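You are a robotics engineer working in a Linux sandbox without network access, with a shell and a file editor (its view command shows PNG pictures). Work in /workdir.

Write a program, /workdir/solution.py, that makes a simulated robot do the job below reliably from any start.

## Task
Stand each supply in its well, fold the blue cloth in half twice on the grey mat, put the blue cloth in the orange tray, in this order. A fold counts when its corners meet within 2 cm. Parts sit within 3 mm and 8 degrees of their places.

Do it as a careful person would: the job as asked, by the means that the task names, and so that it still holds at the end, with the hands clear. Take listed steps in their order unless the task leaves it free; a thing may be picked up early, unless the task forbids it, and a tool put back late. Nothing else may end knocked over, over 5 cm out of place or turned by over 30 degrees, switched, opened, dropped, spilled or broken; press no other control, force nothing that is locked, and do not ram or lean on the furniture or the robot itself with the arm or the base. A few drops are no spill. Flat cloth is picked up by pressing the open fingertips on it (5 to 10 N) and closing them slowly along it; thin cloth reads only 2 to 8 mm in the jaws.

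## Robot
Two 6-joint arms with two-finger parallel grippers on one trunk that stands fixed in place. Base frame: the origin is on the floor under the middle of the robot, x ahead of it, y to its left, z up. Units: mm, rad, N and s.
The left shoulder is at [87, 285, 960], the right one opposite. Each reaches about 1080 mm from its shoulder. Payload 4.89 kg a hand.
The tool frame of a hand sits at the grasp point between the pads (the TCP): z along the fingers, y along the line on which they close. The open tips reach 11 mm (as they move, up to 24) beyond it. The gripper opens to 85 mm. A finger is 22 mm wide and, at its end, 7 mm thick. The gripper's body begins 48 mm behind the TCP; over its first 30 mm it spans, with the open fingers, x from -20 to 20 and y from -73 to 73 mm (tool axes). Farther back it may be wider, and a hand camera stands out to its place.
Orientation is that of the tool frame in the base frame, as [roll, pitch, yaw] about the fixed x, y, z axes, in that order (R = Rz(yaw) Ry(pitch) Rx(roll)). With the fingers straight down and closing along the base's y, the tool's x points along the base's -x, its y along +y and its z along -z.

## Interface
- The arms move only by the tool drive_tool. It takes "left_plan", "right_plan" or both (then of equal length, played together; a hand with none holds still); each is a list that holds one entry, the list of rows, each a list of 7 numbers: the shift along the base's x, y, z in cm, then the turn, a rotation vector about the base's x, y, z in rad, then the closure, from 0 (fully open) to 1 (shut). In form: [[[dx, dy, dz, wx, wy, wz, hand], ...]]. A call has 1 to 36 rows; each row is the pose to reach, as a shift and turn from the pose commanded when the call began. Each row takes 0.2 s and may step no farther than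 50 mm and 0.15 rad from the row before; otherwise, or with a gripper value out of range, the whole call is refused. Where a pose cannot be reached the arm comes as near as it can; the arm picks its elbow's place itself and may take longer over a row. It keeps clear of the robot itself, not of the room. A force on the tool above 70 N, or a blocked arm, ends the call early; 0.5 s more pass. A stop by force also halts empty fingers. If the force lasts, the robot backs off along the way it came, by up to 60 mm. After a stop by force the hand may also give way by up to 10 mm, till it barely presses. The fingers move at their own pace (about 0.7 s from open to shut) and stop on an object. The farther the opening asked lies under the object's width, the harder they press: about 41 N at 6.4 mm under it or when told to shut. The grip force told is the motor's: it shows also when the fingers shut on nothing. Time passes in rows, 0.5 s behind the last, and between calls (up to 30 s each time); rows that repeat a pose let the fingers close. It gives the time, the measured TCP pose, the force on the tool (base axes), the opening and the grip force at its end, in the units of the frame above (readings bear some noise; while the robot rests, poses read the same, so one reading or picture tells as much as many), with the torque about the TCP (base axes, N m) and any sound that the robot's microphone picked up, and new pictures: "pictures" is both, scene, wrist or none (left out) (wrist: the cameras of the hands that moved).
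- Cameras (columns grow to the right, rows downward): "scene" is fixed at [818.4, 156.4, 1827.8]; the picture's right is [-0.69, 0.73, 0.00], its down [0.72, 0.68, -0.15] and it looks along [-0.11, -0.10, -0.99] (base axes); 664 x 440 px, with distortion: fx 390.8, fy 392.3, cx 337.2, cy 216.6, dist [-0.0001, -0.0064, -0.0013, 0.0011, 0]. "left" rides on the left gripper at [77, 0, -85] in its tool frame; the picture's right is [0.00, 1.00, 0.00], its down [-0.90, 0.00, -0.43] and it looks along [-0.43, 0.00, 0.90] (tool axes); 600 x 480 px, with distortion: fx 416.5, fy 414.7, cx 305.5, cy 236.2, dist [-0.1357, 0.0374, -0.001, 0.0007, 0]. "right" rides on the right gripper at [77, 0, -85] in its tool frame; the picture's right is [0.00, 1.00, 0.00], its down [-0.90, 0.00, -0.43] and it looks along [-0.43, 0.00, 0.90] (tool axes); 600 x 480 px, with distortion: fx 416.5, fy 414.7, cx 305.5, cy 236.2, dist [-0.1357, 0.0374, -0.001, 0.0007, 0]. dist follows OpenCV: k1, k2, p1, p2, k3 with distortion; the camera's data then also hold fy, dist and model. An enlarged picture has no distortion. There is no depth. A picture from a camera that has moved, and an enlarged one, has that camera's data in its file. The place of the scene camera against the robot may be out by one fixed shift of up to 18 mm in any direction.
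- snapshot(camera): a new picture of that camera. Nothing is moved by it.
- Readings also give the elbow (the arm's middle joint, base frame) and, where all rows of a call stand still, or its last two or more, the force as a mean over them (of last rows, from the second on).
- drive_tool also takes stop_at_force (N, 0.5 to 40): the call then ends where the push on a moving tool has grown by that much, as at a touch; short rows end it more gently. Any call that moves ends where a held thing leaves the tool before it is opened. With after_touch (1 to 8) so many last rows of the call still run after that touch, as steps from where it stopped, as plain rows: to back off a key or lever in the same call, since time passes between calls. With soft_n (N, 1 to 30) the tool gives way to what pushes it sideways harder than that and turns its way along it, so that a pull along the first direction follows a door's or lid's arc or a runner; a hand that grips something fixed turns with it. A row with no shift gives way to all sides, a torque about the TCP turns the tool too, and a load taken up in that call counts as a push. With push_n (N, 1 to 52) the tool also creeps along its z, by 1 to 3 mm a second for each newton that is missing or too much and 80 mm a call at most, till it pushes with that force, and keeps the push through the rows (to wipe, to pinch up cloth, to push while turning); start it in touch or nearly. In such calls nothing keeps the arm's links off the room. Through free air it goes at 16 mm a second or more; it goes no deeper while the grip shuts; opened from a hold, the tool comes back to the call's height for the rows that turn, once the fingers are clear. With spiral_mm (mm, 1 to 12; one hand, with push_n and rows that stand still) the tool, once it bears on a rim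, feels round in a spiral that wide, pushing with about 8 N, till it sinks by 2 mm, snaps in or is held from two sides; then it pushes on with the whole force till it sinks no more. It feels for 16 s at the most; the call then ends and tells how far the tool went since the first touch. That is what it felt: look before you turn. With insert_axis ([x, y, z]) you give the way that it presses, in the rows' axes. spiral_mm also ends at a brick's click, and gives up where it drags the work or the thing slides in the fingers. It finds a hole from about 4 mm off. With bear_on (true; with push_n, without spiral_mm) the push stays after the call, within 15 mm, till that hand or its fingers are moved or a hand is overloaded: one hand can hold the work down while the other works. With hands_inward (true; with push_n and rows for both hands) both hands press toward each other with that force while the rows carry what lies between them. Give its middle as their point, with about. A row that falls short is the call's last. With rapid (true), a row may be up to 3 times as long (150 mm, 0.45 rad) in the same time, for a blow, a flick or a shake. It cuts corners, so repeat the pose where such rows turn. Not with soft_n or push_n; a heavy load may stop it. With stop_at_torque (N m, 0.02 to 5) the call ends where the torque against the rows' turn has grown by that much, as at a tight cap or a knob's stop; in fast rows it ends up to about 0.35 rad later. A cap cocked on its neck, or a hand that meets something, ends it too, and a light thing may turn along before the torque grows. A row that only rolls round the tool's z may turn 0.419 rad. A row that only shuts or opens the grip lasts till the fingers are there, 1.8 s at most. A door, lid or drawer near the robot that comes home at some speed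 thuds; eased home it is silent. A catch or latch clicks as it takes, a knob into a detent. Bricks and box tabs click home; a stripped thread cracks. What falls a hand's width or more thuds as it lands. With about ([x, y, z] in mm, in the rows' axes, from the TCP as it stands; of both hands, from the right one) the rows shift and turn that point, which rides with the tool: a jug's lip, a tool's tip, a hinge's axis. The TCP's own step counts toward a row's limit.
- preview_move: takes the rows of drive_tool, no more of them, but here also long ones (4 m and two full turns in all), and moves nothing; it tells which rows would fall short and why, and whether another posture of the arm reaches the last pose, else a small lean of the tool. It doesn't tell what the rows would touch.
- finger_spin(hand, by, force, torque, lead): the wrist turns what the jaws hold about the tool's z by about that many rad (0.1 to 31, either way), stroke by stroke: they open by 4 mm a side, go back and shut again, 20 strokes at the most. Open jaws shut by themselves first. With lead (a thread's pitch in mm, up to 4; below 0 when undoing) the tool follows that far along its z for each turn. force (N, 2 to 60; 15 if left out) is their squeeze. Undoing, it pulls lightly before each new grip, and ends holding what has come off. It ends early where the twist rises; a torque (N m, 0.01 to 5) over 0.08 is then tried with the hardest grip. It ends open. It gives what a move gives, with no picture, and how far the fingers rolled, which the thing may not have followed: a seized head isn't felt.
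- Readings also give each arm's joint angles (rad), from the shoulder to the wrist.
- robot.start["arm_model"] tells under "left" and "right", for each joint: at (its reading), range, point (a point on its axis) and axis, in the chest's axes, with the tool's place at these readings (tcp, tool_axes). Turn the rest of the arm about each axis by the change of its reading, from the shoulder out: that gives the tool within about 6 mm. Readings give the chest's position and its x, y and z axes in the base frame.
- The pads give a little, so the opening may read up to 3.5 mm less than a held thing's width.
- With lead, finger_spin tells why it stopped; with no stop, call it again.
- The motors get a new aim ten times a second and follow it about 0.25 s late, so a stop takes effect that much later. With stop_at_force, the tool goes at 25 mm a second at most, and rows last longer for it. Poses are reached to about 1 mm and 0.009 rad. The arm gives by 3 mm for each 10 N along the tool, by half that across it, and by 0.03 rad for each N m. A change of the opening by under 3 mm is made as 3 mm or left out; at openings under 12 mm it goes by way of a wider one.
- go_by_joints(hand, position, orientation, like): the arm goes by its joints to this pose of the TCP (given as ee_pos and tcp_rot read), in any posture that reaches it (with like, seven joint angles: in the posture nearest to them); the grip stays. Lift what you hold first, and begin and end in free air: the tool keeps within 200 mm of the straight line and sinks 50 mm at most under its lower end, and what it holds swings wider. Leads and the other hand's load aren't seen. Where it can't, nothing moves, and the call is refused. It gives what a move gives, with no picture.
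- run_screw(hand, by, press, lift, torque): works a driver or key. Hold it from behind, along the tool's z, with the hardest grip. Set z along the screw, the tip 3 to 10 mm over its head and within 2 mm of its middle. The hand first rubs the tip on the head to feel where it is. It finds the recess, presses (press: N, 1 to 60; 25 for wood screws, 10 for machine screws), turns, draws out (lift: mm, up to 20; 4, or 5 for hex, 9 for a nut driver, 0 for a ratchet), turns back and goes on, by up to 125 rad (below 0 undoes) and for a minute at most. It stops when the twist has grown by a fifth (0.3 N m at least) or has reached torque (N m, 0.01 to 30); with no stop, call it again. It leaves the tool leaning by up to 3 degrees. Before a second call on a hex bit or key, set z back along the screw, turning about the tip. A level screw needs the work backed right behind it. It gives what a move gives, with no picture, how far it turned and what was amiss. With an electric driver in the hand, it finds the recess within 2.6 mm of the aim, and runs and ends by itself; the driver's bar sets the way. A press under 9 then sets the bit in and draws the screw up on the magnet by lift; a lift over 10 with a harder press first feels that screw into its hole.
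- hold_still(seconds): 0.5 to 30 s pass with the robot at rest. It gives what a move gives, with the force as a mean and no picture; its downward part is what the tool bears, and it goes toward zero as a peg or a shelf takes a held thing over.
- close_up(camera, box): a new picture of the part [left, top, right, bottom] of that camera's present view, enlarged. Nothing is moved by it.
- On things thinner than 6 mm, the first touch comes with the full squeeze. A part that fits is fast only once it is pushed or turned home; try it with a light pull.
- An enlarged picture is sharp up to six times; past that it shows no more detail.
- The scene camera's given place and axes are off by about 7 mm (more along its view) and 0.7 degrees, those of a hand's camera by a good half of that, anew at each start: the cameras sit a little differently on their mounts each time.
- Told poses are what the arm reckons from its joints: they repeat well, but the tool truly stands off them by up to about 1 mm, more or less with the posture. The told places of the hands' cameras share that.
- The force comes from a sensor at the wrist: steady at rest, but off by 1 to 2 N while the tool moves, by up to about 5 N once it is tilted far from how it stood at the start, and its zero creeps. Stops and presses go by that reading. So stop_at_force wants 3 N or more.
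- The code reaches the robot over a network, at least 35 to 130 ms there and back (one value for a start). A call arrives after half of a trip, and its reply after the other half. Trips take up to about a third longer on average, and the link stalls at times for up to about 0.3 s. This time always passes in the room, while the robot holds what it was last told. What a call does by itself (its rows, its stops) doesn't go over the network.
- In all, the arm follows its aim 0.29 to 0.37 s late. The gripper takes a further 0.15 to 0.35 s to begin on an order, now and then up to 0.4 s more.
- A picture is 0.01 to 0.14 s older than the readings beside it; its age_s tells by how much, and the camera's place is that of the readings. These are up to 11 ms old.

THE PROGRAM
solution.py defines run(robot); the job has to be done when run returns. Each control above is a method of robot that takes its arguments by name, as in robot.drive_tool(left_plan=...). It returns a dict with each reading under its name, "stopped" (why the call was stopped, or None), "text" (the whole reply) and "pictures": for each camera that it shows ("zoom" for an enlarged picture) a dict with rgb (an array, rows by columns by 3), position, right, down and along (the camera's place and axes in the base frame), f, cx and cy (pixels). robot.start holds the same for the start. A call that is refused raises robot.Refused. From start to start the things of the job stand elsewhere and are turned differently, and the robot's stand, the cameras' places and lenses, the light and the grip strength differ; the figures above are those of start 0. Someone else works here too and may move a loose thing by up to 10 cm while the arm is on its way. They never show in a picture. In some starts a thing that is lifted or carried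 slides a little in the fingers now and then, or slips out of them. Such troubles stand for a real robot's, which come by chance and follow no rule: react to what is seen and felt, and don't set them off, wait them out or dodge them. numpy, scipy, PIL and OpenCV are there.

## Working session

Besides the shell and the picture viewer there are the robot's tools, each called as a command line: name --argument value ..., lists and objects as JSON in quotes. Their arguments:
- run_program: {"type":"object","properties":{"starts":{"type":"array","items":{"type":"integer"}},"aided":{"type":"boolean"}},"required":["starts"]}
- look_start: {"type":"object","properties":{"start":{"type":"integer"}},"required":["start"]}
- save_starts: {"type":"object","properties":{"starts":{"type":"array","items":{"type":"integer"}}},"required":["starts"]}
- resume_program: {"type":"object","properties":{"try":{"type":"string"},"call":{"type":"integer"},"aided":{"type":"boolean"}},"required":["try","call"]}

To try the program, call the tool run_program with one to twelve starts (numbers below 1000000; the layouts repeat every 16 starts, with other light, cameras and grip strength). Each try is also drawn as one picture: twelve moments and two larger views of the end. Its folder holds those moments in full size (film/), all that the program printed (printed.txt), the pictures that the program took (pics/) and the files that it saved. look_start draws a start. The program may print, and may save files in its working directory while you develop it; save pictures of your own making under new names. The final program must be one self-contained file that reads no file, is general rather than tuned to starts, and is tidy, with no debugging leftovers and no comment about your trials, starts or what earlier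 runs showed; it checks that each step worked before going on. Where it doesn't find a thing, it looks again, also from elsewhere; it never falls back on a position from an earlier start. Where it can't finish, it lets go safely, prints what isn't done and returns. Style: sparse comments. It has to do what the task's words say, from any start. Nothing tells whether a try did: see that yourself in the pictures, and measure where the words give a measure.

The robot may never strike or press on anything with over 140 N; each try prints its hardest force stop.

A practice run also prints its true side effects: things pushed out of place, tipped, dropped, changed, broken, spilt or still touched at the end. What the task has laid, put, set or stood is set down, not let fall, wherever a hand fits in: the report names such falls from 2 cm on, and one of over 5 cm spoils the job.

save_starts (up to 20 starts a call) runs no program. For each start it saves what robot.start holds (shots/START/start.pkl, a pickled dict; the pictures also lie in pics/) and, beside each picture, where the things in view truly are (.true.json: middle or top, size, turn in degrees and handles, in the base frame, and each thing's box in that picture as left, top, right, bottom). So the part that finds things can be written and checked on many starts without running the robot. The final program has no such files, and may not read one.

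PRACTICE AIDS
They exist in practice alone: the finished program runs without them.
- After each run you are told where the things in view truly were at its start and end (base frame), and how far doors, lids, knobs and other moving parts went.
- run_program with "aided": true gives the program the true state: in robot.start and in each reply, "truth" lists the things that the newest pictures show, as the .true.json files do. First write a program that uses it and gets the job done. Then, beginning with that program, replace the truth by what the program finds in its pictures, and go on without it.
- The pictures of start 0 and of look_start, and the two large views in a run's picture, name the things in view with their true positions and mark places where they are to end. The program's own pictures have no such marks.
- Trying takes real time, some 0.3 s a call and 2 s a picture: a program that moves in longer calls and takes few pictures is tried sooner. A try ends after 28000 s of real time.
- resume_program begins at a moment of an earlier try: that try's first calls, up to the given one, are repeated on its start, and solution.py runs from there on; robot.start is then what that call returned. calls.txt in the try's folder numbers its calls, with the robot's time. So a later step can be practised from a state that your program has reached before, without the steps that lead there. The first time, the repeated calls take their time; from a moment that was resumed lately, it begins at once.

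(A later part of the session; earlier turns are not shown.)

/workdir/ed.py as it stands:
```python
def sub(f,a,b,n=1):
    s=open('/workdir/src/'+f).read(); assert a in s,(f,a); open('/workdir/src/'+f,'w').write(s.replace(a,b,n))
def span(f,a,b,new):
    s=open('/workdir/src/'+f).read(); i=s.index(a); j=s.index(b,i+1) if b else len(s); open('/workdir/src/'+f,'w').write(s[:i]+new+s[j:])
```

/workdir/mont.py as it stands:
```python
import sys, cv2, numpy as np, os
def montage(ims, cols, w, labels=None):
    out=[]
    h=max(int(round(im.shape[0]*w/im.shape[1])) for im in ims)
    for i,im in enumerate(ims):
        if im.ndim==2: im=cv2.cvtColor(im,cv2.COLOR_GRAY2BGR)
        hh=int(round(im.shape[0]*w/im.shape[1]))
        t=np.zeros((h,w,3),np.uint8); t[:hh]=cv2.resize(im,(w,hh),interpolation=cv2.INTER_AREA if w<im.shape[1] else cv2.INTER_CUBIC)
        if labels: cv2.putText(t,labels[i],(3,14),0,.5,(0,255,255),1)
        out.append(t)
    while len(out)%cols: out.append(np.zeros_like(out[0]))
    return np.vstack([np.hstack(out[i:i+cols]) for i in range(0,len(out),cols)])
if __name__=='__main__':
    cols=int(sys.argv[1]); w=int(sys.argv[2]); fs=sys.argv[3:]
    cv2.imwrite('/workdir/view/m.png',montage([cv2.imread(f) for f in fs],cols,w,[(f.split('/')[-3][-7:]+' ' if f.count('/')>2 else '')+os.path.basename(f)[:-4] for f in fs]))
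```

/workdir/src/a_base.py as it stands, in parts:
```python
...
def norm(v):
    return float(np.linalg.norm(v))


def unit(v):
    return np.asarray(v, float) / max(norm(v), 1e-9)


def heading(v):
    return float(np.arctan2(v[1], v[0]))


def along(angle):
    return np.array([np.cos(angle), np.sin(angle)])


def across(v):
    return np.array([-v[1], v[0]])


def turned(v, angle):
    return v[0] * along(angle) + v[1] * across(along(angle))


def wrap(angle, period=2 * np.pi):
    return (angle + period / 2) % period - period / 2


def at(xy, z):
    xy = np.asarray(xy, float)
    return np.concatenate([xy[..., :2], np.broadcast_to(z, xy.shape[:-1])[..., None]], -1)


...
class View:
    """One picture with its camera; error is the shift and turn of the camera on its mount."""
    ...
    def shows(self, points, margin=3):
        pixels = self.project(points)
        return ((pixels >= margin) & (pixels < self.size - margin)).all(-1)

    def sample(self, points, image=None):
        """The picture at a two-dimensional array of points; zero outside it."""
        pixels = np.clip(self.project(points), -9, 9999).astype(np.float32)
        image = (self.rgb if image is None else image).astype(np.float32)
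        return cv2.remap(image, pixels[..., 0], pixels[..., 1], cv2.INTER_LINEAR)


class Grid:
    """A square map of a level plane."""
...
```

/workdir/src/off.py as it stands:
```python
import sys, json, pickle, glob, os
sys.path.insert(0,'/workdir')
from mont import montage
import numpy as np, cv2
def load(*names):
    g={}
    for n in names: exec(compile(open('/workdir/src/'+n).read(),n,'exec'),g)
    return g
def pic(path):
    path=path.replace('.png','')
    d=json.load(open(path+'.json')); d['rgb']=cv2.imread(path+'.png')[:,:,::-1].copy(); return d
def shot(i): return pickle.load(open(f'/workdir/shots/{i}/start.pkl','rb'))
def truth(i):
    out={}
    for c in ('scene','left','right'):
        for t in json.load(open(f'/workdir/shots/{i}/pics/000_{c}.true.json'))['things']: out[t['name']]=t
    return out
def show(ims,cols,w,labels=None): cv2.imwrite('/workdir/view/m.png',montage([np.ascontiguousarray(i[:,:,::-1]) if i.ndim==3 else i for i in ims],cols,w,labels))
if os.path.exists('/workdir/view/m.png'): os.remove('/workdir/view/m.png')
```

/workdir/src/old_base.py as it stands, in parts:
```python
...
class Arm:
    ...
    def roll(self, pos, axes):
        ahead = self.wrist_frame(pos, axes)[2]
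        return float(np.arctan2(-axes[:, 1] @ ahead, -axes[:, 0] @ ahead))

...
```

View /workdir/view/m.png

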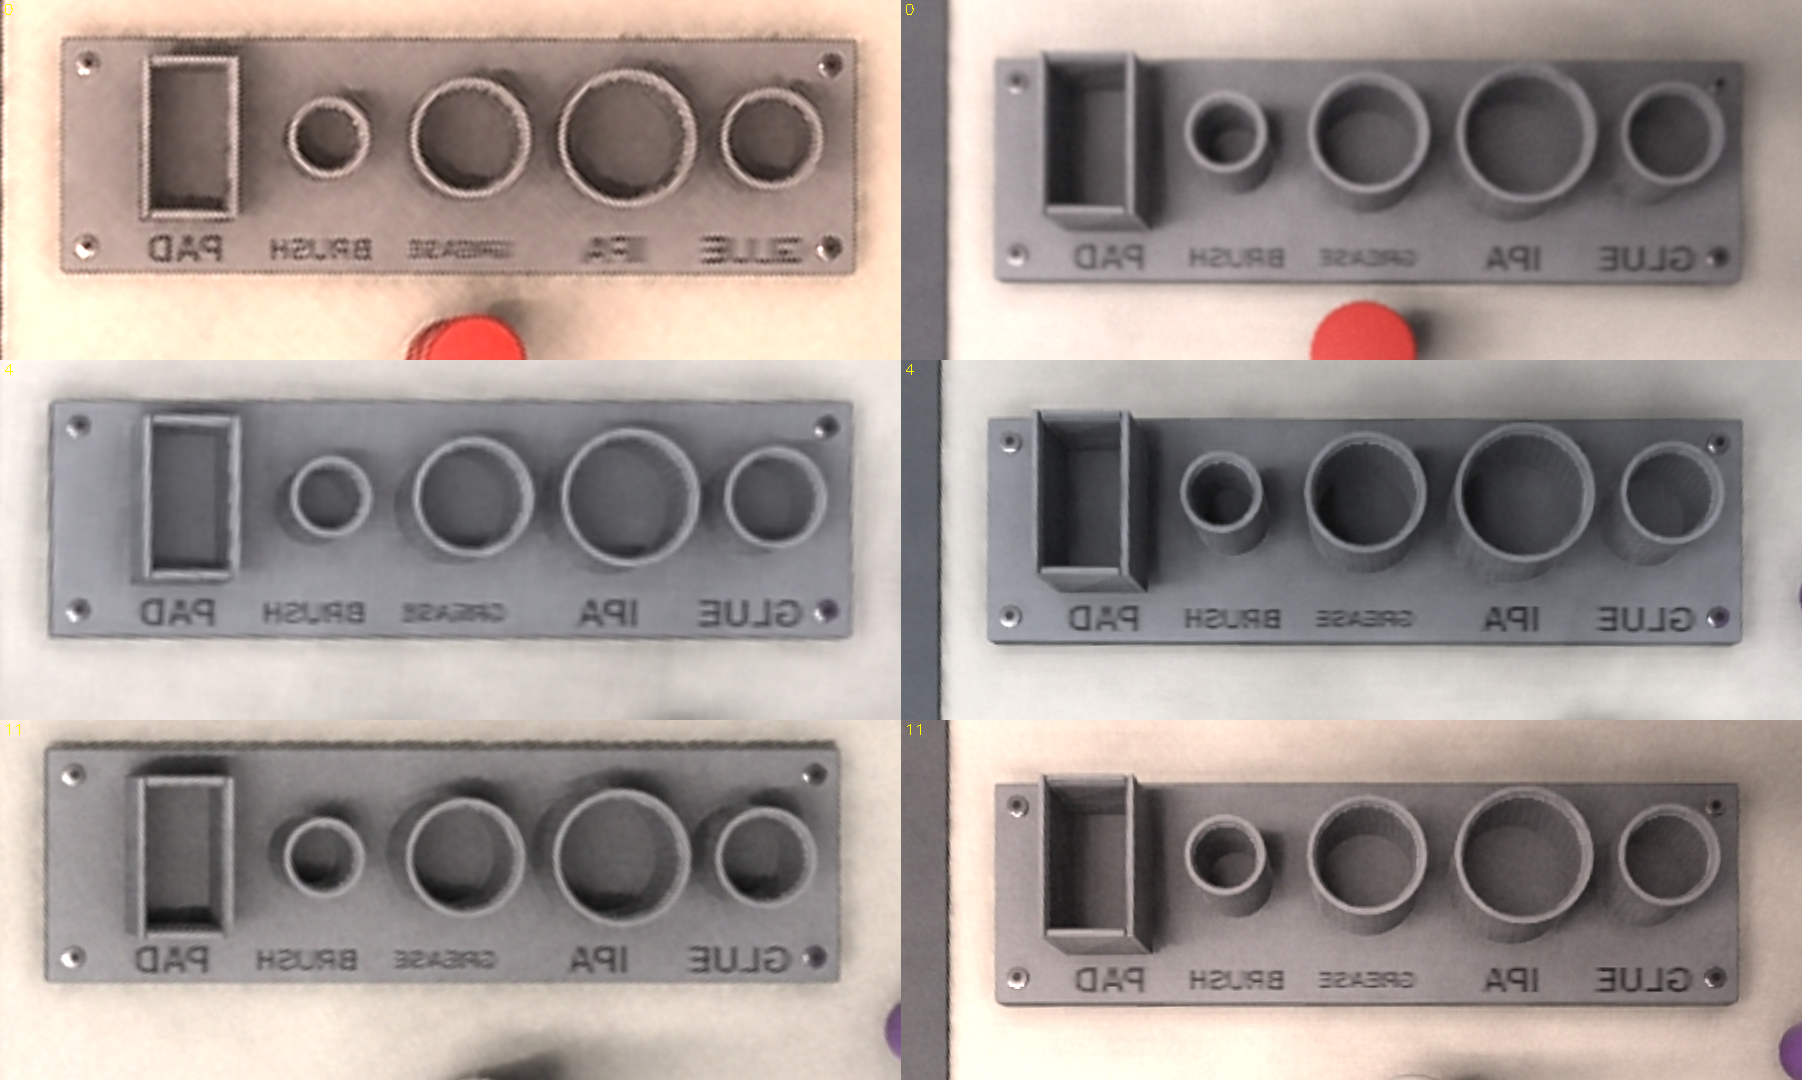

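View /workdir/start0/pics/000_scene.png

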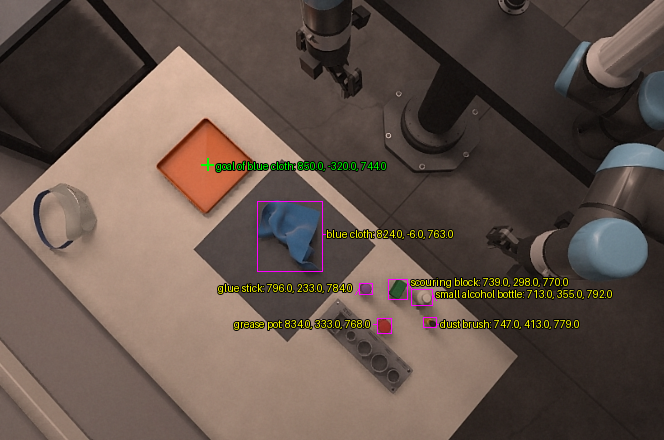

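```bash
cd /workdir && cat > /tmp/r2.py <<'E'
import sys; sys.path.insert(0,'/workdir/src')
from off import *
g=load('a_base.py'); globals().update(g)
ims=[];lab=[]
for n in ('small alcohol bottle','glue stick','dust brush','grease pot'):
  c=[]
  for s in (0,1,4,5,7,11,14,15):
    T=truth(s); p=np.array(T[n]['centre'])
    vs=[View(*x) for x in pickle.load(open(f'runs/010_start{s}/k003_sup.pkl','rb'))][1:]
    for v in vs:
        if v.shows(at(p,850),20) and v.shows(at(p,740),20): c.append((norm((v.pos-p)[:2])/(v.pos-p)[2],s,v,p))
  for sl,s,v,p in sorted(c,key=lambda x:-x[0])[:3]:
    a=across(unit((p-v.pos)[:2])); u,z=np.meshgrid(np.arange(-30,30,.2),np.arange(135,-30,-.2))
    im=v.sample(at(p[:2]+u[...,None]*a,740+z)); im=np.clip(im*1.5,0,255).astype(np.uint8)
    for k in range(0,111,10): im[int((135-k)*5),:12]=255
    for k in range(-20,21,5): im[:12,int((30+k)*5)]=255
    ims.append(im); lab.append(f'{s} {sl:.2f}')
show(ims,6,300,lab)
E
python3 /tmp/r2.py
```

```text
(no output)
```

View /workdir/view/m.png

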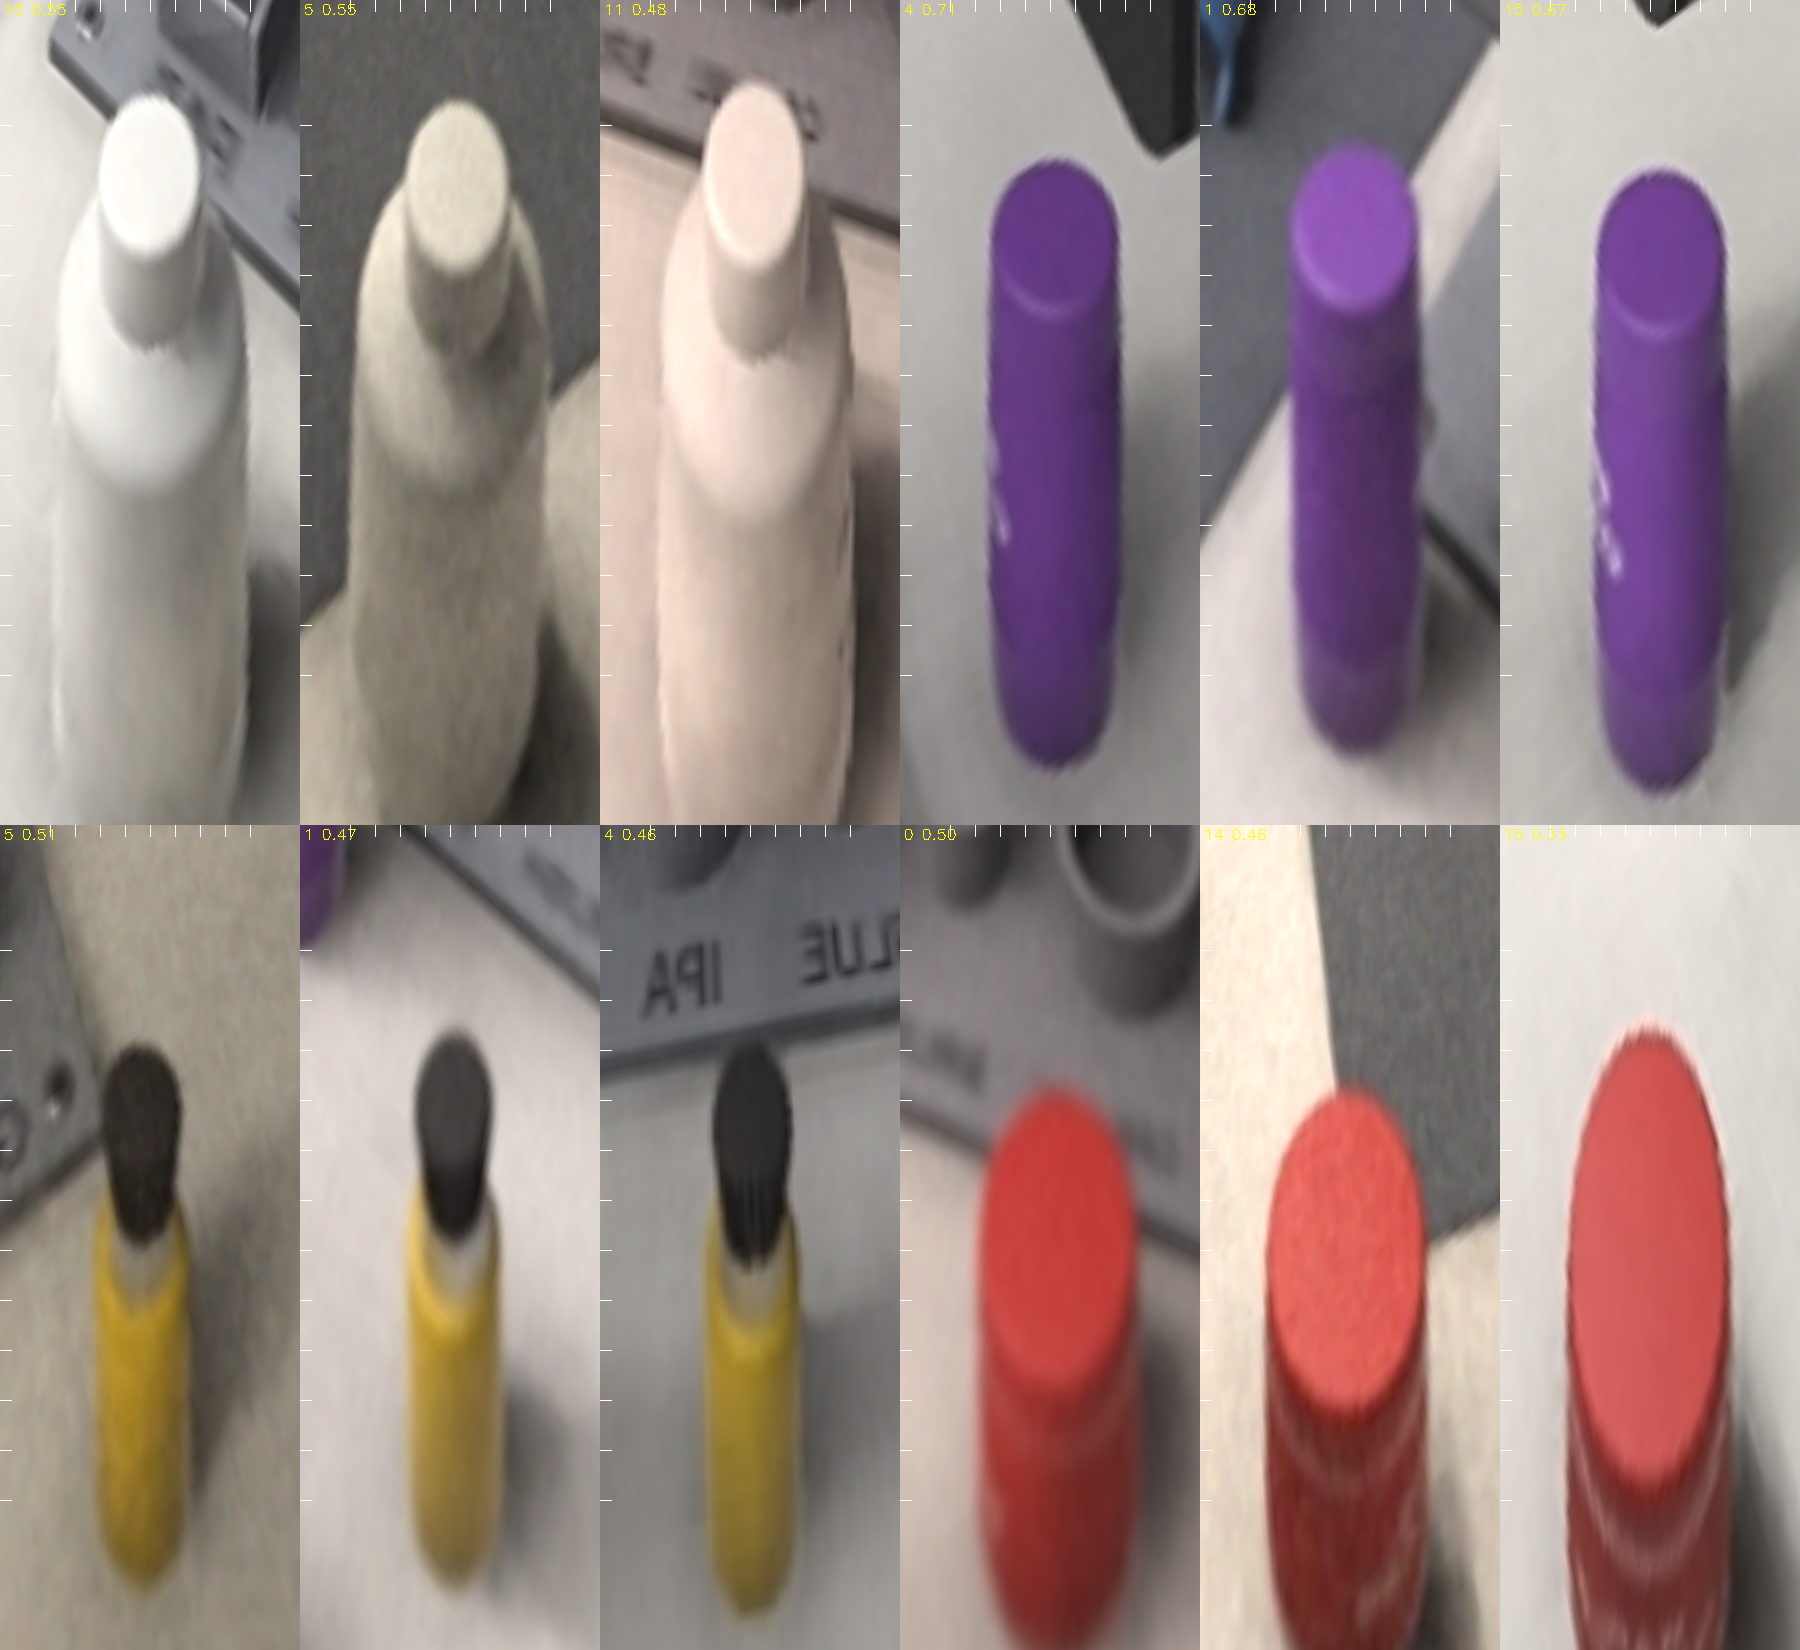

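```bash
cd /workdir && cat > src/f_find.py <<'E'


# ---------------------------------------------------------------- seeing the supplies

# Hue (None for white), height at which the fingertips take it, its side as pairs of height and half width,
# and half its length if it is a block.
Supply = namedtuple("Supply", "name hue grip profile half_length", defaults=(None,))
SUPPLIES = (Supply("alcohol bottle", None, 45.0, ((0, 19), (68, 19), (87, 10), (104, 10))),
            Supply("glue stick", 275.0, 54.0, ((0, 13), (88, 12.7))),
            Supply("dust brush", 46.0, 30.0, ((0, 9.5), (47, 9.5), (49, 6), (58, 6), (78, 7.7))),
            Supply("scouring block", 135.0, 33.0, ((0, 12), (60, 12)), 23.0),
            Supply("grease pot", 3.0, 31.0, ((0, 16), (56, 16))))
RIM_HEIGHT = 30.0
WELL_FLOOR = 5.0
RIM_EDGES = (1.2, 4.2)
RIM_WIDTH = 3.0

# The middle of a thing, its direction, how well it matched and, if it lies, the height of its axis.
Spot = namedtuple("Spot", "point angle score lying", defaults=(0.0,))


def height(supply):
    return supply.profile[-1][0]


def section(supply, level, more=0.0):
    """The outline of a standing supply at a level of its profile."""
    half = supply.profile[level][1] + more
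    if supply.half_length is None:
        return half * along(np.linspace(0, 2 * np.pi, 48, endpoint=False)).T
    return np.array([(1, 1), (-1, 1), (-1, -1), (1, -1)]) * [supply.half_length + more, half]


def standing_outlines(supply):
    levels = (-1, 1) if len(supply.profile) > 2 else (-1,)
    return [(supply.profile[level][0], section(supply, level)) for level in levels]


def lying_outlines(supply):
    """For each way to lie: the height of the axis, and the outline with its height. The top points along x."""
    side = np.array(supply.profile, float) - [height(supply) / 2, 0]
    half = side[0, 1]
    ways = [(half, half, 1.0)] if supply.half_length is None else [
        (half, 2 * half, supply.half_length / half), (supply.half_length, 2 * supply.half_length, 1.0)]
    return [(axis, [(z, np.vstack([side * [1, wide], side[::-1] * [1, -wide]]))]) for axis, z, wide in ways]


def edge_field(views, grid, z):
    """The edges that the views show on a level, as complex numbers with twice the angle of their normals."""
    points, total, count = at(grid.points, z), 0, 0
    for view in views:
        image = cv2.GaussianBlur(np.log(view.sample(points) + 25), (0, 0), 0.9)
        rows, columns = np.gradient(image, axis=(0, 1))
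        edges = ((columns + 1j * rows) ** 2).mean(-1)
        shown = view.shows(points, 8)
        total, count = total + shown * edges / (ndimage.maximum_filter(abs(edges), 3) + 2e-4), count + shown
    return total / np.maximum(count, 0.7 * len(views))


def outline_match(field, outline):
    """For each cell, how much of the outline (in cells) around it runs along edges."""
    reach = int(abs(outline).max()) + 2
    kernel = np.zeros((2 * reach + 1,) * 2, complex)
    for a, b in zip(outline, np.roll(outline, -1, 0)):
        points = reach + np.linspace(a, b, int(2 * norm(b - a)) + 2)
        for cells in (np.int32(points) + corner for corner in product((0, 1), repeat=2)):
            weights = (1 - abs(points - cells)).prod(1) * norm(b - a) / len(points)
            np.add.at(kernel, (cells[:, 1], cells[:, 0]), -weights * np.exp(2j * heading(b - a)))
    kernel /= abs(kernel).sum()
    return sum(cv2.filter2D(np.float32(part(field)), -1, np.float32(part(kernel)), borderType=cv2.BORDER_CONSTANT)
               for part in (np.real, np.imag))


def best_match(views, grid, floor, outlines, angles, weight=1.0):
    fields = [edge_field(views, grid, floor + z) for z, _ in outlines]
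    spots = []
    for angle in angles:
        axes = np.array([along(angle), across(along(angle))]) @ grid.axes.T / grid.step
        score = weight * np.mean([outline_match(field, outline @ axes) for field, (_, outline) in zip(fields, outlines)], 0)
        cell = np.unravel_index(score.argmax(), score.shape)
        spots.append(Spot(grid.points[cell], angle, float(score[cell])))
    return max(spots, key=lambda spot: spot.score)


def coloured(supply, views, whites, grid, z):
    """The share of the views that show the supply's colour near each cell."""
    points, total, count = at(grid.points, z), 0, 0
    for view in views:
        rgb = cv2.blur(view.sample(points), (3, 3)) / whites[view.camera]
        hue, saturation, value = cv2.split(cv2.cvtColor(np.float32(rgb), cv2.COLOR_RGB2HSV))
        if supply.hue is None:
            mask = (saturation < 0.2) & (value > 0.7)
        else:
            mask = (saturation > 0.35) & (value > 0.2) & (abs(wrap(hue - supply.hue, 360)) < 18)
        total, count = total + ndimage.maximum_filter(mask, int(18 / grid.step)), count + view.shows(points)
    return total / np.maximum(count, 1)
E
cat > /tmp/s.py <<'E'
import sys; sys.path.insert(0,'/workdir/src')
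from off import *
import time
g=load('a_base.py','f_find.py'); globals().update(g)
for s in (0,1,4,5,7,11,14,15):
    T=truth(s); mid=np.array(T['grey mat']['top'][:2]); an=-np.pi/4*(s==4)
    vs=[View(*x) for x in pickle.load(open(f'runs/010_start{s}/k003_sup.pkl','rb'))]
    G=Grid(mid+turned([-20,340],an),260,1.0,an)
    wh={v.camera:np.median(v.sample(at(G.points[100:-100,100:-100],740)).reshape(-1,3),0) for v in vs[:2]}
    t=time.time(); print('start',s)
    for sp in SUPPLIES:
        tr=[v for k,v in T.items() if sp.name in k][0]
        w=coloured(sp,vs[:2],wh,G,740+30)
        A=np.arange(36)*np.pi/36 if sp.half_length else [0]
        a=best_match(vs[:2],G,740,standing_outlines(sp),A,w)
        b=best_match(vs[:2],G,740,standing_outlines(sp),A,w*(np.linalg.norm(G.points-a.point,axis=-1)>8))
        ly=max(best_match(vs[:2],G,740,o,np.arange(36)*np.pi/18,coloured(sp,vs[:2],wh,G,740+ax)).score for ax,o in lying_outlines(sp))
        O=[(RIM_HEIGHT,section(sp,0,m)) for m in RIM_EDGES]
        c=best_match(vs[:2],G,740,O,A); d=best_match(vs[:2],G,740,O,A,np.linalg.norm(G.points-c.point,axis=-1)>8)
        print('  %-15s'%sp.name,(a.point-tr['centre'][:2]).round(1),round(wrap(np.degrees(a.angle)-tr['yaw']-90,180)) if sp.half_length else '','%.2f 2nd %.2f lying %.2f'%(a.score,b.score,ly),'| well',turned(c.point-mid,-an).round(),'%.2f 2nd %.2f'%(c.score,d.score))
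    print(time.time()-t)
E
python3 /tmp/s.py
```

```text
start 0
  alcohol bottle  [0. 0.]  0.48 2nd 0.17 lying 0.40 | well [ 44. 388.] 0.62 2nd 0.37
  glue stick      [0. 2.]  0.56 2nd 0.19 lying 0.18 | well [ 44. 436.] 0.58 2nd 0.45
  dust brush      [-1.  0.]  0.46 2nd 0.14 lying 0.18 | well [ 44. 289.] 0.57 2nd 0.43
  scouring block  [0. 0.] 0 0.54 2nd 0.34 lying 0.33 | well [ 44. 243.] 0.63 2nd 0.34
  grease pot      [-1.  1.]  0.63 2nd 0.17 lying 0.25 | well [ 44. 336.] 0.63 2nd 0.47
16.08577871322632
start 1
  alcohol bottle  [ 0. -1.]  0.29 2nd 0.19 lying 0.32 | well [ 47. 388.] 0.52 2nd 0.36
  glue stick      [1. 0.]  0.51 2nd 0.16 lying 0.18 | well [ 46. 436.] 0.47 2nd 0.41
  dust brush      [0. 0.]  0.38 2nd 0.15 lying 0.16 | well [ 43. 289.] 0.47 2nd 0.39
  scouring block  [0. 0.] 3 0.49 2nd 0.31 lying 0.30 | well [ 43. 243.] 0.53 2nd 0.35
  grease pot      [-1. -1.]  0.64 2nd 0.19 lying 0.21 | well [ 43. 336.] 0.50 2nd 0.41
15.861592292785645
start 4
  alcohol bottle  [-0.2  0.1]  0.37 2nd 0.24 lying 0.26 | well [ 44. 389.] 0.58 2nd 0.34
  glue stick      [0.2 2.2]  0.58 2nd 0.13 lying 0.23 | well [ 44. 437.] 0.51 2nd 0.43
  dust brush      [-0.4  1.1]  0.43 2nd 0.15 lying 0.21 | well [ 46. 287.] 0.51 2nd 0.37
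  scouring block  [-0.3  1.7] -1 0.51 2nd 0.41 lying 0.33 | well [ 44. 243.] 0.57 2nd 0.32
  grease pot      [-0.3  0.9]  0.65 2nd 0.22 lying 0.24 | well [ 44. 337.] 0.56 2nd 0.41
15.353543758392334
start 5
  alcohol bottle  [0. 3.]  0.28 2nd 0.22 lying 0.34 | well [ 46. 385.] 0.54 2nd 0.32
  glue stick      [0. 0.]  0.47 2nd 0.13 lying 0.17 | well [ 46. 433.] 0.51 2nd 0.43
  dust brush      [ 3. -4.]  0.30 2nd 0.15 lying 0.22 | well [ 47. 284.] 0.50 2nd 0.36
  scouring block  [ 4. -1.] -3 0.38 2nd 0.24 lying 0.38 | well [ 44. 239.] 0.48 2nd 0.33
  grease pot      [ 2. -1.]  0.44 2nd 0.29 lying 0.26 | well [ 45. 333.] 0.52 2nd 0.43
15.748335838317871
start 7
  alcohol bottle  [-1. -2.]  0.41 2nd 0.19 lying 0.39 | well [ 42. 385.] 0.51 2nd 0.29
  glue stick      [-1. -2.]  0.56 2nd 0.14 lying 0.15 | well [ 42. 433.] 0.53 2nd 0.44
  dust brush      [ 0. -2.]  0.45 2nd 0.14 lying 0.20 | well [ 42. 286.] 0.48 2nd 0.38
  scouring block  [-1. -3.] 2 0.47 2nd 0.25 lying 0.33 | well [ 46. 240.] 0.62 2nd 0.38
  grease pot      [ 0. -2.]  0.65 2nd 0.20 lying 0.23 | well [ 46. 333.] 0.54 2nd 0.37
15.702593088150024
start 11
  alcohol bottle  [-1.  1.]  0.33 2nd 0.18 lying 0.37 | well [ 44. 387.] 0.62 2nd 0.32
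  glue stick      [ 0. -1.]  0.47 2nd 0.12 lying 0.17 | well [ 44. 435.] 0.58 2nd 0.39
  dust brush      [0. 0.]  0.44 2nd 0.13 lying 0.18 | well [ 44. 288.] 0.59 2nd 0.36
  scouring block  [ 1. -2.] -1 0.48 2nd 0.37 lying 0.26 | well [ 44. 241.] 0.54 2nd 0.27
  grease pot      [1. 0.]  0.51 2nd 0.17 lying 0.22 | well [ 44. 335.] 0.60 2nd 0.39
15.679738759994507
start 14
  alcohol bottle  [ 2. -4.]  0.26 2nd 0.18 lying 0.66 | well [ 44. 385.] 0.48 2nd 0.31
  glue stick      [ 2. -4.]  0.38 2nd 0.14 lying 0.24 | well [ 44. 432.] 0.42 2nd 0.41
  dust brush      [ 8. 17.]  0.16 2nd 0.15 lying 0.19 | well [ 46. 285.] 0.44 2nd 0.33
  scouring block  [ 3. -3.] -4 0.29 2nd 0.22 lying 0.43 | well [ 42. 239.] 0.46 2nd 0.28
  grease pot      [-1.  1.]  0.37 2nd 0.20 lying 0.32 | well [ 43. 333.] 0.46 2nd 0.41
15.586824417114258
start 15
  alcohol bottle  [-1.  1.]  0.41 2nd 0.19 lying 0.61 | well [ 43. 388.] 0.62 2nd 0.34
  glue stick      [-3.  1.]  0.56 2nd 0.17 lying 0.20 | well [ 43. 436.] 0.57 2nd 0.41
  dust brush      [-1.  1.]  0.44 2nd 0.14 lying 0.13 | well [ 44. 289.] 0.55 2nd 0.39
  scouring block  [-3.  1.] -3 0.51 2nd 0.34 lying 0.32 | well [ 44. 243.] 0.66 2nd 0.36
  grease pot      [-1.  0.]  0.62 2nd 0.23 lying 0.20 | well [ 43. 336.] 0.61 2nd 0.41
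15.358105897903442
```

```bash
cd /workdir && python3 - <<'E'
from ed import *
f='f_find.py'
span(f,'def edge_field','def outline_match','''def edge_field(view, grid, z):
    """The edges that the view shows on a level, as complex numbers with twice the angle of their normals."""
    points = at(grid.points, z)
    rows, columns = np.gradient(cv2.GaussianBlur(np.log(view.sample(points) + 25), (0, 0), 1.1), axis=(0, 1))
    edges = ((columns + 1j * rows) ** 2).mean(-1)
    return view.shows(points, 8) * edges / (ndimage.maximum_filter(abs(edges), 3) + 1e-4)


''')
sub(f,"* norm(b - a) / len(points)","* np.sqrt(norm(b - a)) / len(points)")
span(f,'def best_match','def coloured','''def best_match(views, grid, floor, outlines, angles, weight=1.0):
    """The spot where the outlines, each at its height over the floor, fit all views best."""
    fields = [[edge_field(view, grid, floor + z) for z, _ in outlines] for view in views]
    spots = []
    for angle in angles:
        axes = np.array([along(angle), across(along(angle))]) @ grid.axes.T / grid.step
        scores = [np.mean([outline_match(field, outline @ axes) for field, (_, outline) in zip(levels, outlines)], 0)
                  for levels in fields]
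        scores[1:] = [cv2.dilate(score, np.ones((9, 9))) for score in scores[1:]]
        score = weight * np.prod(np.maximum(scores, 0.02), 0) ** (1 / len(views))
        cell = np.unravel_index(score.argmax(), score.shape)
        spots.append(Spot(grid.points[cell], angle, float(score[cell])))
    return max(spots, key=lambda spot: spot.score)


''')
E
sed -i 's/vs\[:2\],G,740/vs[1::-1],G,740/g; s/axis=-1)>8/axis=-1)>12/g' /tmp/s.py; python3 /tmp/s.py
```

```text
start 0
  alcohol bottle  [1. 0.]  0.51 2nd 0.23 lying 0.47 | well [ 45. 388.] 0.66 2nd 0.37
  glue stick      [0. 2.]  0.63 2nd 0.24 lying 0.20 | well [ 45. 436.] 0.61 2nd 0.50
  dust brush      [-2.  0.]  0.49 2nd 0.16 lying 0.23 | well [ 45. 288.] 0.59 2nd 0.48
  scouring block  [0. 1.] 0 0.56 2nd 0.30 lying 0.46 | well [ 45. 243.] 0.63 2nd 0.39
  grease pot      [0. 2.]  0.68 2nd 0.16 lying 0.32 | well [ 45. 336.] 0.67 2nd 0.51
25.696484804153442
start 1
  alcohol bottle  [ 2. -1.]  0.40 2nd 0.23 lying 0.37 | well [ 46. 387.] 0.62 2nd 0.41
  glue stick      [ 2. -1.]  0.72 2nd 0.16 lying 0.18 | well [ 46. 436.] 0.60 2nd 0.46
  dust brush      [1. 0.]  0.46 2nd 0.24 lying 0.21 | well [ 47. 287.] 0.57 2nd 0.42
  scouring block  [1. 1.] 3 0.54 2nd 0.30 lying 0.47 | well [ 47. 241.] 0.66 2nd 0.36
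  grease pot      [ 0. -1.]  0.72 2nd 0.16 lying 0.28 | well [ 47. 335.] 0.63 2nd 0.46
24.149121046066284
start 4
  alcohol bottle  [-1.  -0.6]  0.38 2nd 0.25 lying 0.30 | well [ 46. 387.] 0.70 2nd 0.37
  glue stick      [0.2 0.8]  0.71 2nd 0.15 lying 0.25 | well [ 46. 435.] 0.64 2nd 0.46
  dust brush      [0.3 0.4]  0.44 2nd 0.19 lying 0.20 | well [ 46. 287.] 0.66 2nd 0.46
  scouring block  [-1.  1.] -1 0.64 2nd 0.52 lying 0.37 | well [ 45. 241.] 0.72 2nd 0.36
  grease pot      [-0.3 -0.5]  0.67 2nd 0.17 lying 0.27 | well [ 46. 334.] 0.67 2nd 0.46
22.993289947509766
start 5
  alcohol bottle  [0. 3.]  0.41 2nd 0.33 lying 0.49 | well [ 46. 385.] 0.71 2nd 0.35
  glue stick      [0. 0.]  0.66 2nd 0.16 lying 0.20 | well [ 46. 433.] 0.66 2nd 0.47
  dust brush      [ 1. -2.]  0.46 2nd 0.23 lying 0.24 | well [ 45. 286.] 0.64 2nd 0.43
  scouring block  [1. 1.] -3 0.59 2nd 0.34 lying 0.49 | well [ 44. 240.] 0.62 2nd 0.36
  grease pot      [ 2. -1.]  0.70 2nd 0.34 lying 0.32 | well [ 45. 333.] 0.65 2nd 0.47
22.930505514144897
start 7
  alcohol bottle  [-1. -2.]  0.43 2nd 0.18 lying 0.46 | well [ 45. 386.] 0.57 2nd 0.34
  glue stick      [ 0. -2.]  0.65 2nd 0.22 lying 0.20 | well [ 46. 434.] 0.66 2nd 0.47
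  dust brush      [ 0. -1.]  0.50 2nd 0.16 lying 0.27 | well [ 46. 286.] 0.60 2nd 0.40
  scouring block  [-1. -2.] 2 0.57 2nd 0.31 lying 0.39 | well [ 46. 240.] 0.64 2nd 0.38
  grease pot      [ 0. -1.]  0.69 2nd 0.19 lying 0.30 | well [ 46. 333.] 0.66 2nd 0.41
23.57687544822693
start 11
  alcohol bottle  [-1.  1.]  0.38 2nd 0.18 lying 0.31 | well [ 44. 387.] 0.69 2nd 0.36
  glue stick      [-2.  0.]  0.69 2nd 0.15 lying 0.24 | well [ 44. 435.] 0.64 2nd 0.44
  dust brush      [0. 1.]  0.53 2nd 0.15 lying 0.29 | well [ 44. 288.] 0.64 2nd 0.41
  scouring block  [ 0. -1.] -1 0.58 2nd 0.36 lying 0.38 | well [ 44. 242.] 0.66 2nd 0.33
  grease pot      [0. 1.]  0.68 2nd 0.22 lying 0.24 | well [ 44. 335.] 0.67 2nd 0.45
23.38922095298767
start 14
  alcohol bottle  [-2. -1.]  0.38 2nd 0.19 lying 0.43 | well [ 44. 385.] 0.63 2nd 0.34
  glue stick      [-2.  0.]  0.67 2nd 0.16 lying 0.29 | well [ 44. 432.] 0.55 2nd 0.46
  dust brush      [-1.  0.]  0.38 2nd 0.17 lying 0.25 | well [ 43. 286.] 0.60 2nd 0.41
  scouring block  [0. 1.] 1 0.53 2nd 0.30 lying 0.43 | well [ 42. 240.] 0.64 2nd 0.30
  grease pot      [-1.  1.]  0.67 2nd 0.17 lying 0.39 | well [ 43. 333.] 0.65 2nd 0.46
22.752079248428345
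start 15
  alcohol bottle  [-2.  1.]  0.42 2nd 0.21 lying 0.58 | well [ 43. 388.] 0.67 2nd 0.35
  glue stick      [-3.  0.]  0.66 2nd 0.15 lying 0.24 | well [ 43. 436.] 0.64 2nd 0.48
  dust brush      [-2.  1.]  0.45 2nd 0.22 lying 0.21 | well [ 44. 288.] 0.62 2nd 0.43
  scouring block  [-3. -1.] -3 0.57 2nd 0.35 lying 0.39 | well [ 44. 242.] 0.68 2nd 0.37
  grease pot      [-1.  1.]  0.65 2nd 0.19 lying 0.26 | well [ 44. 336.] 0.67 2nd 0.49
23.04092264175415
```

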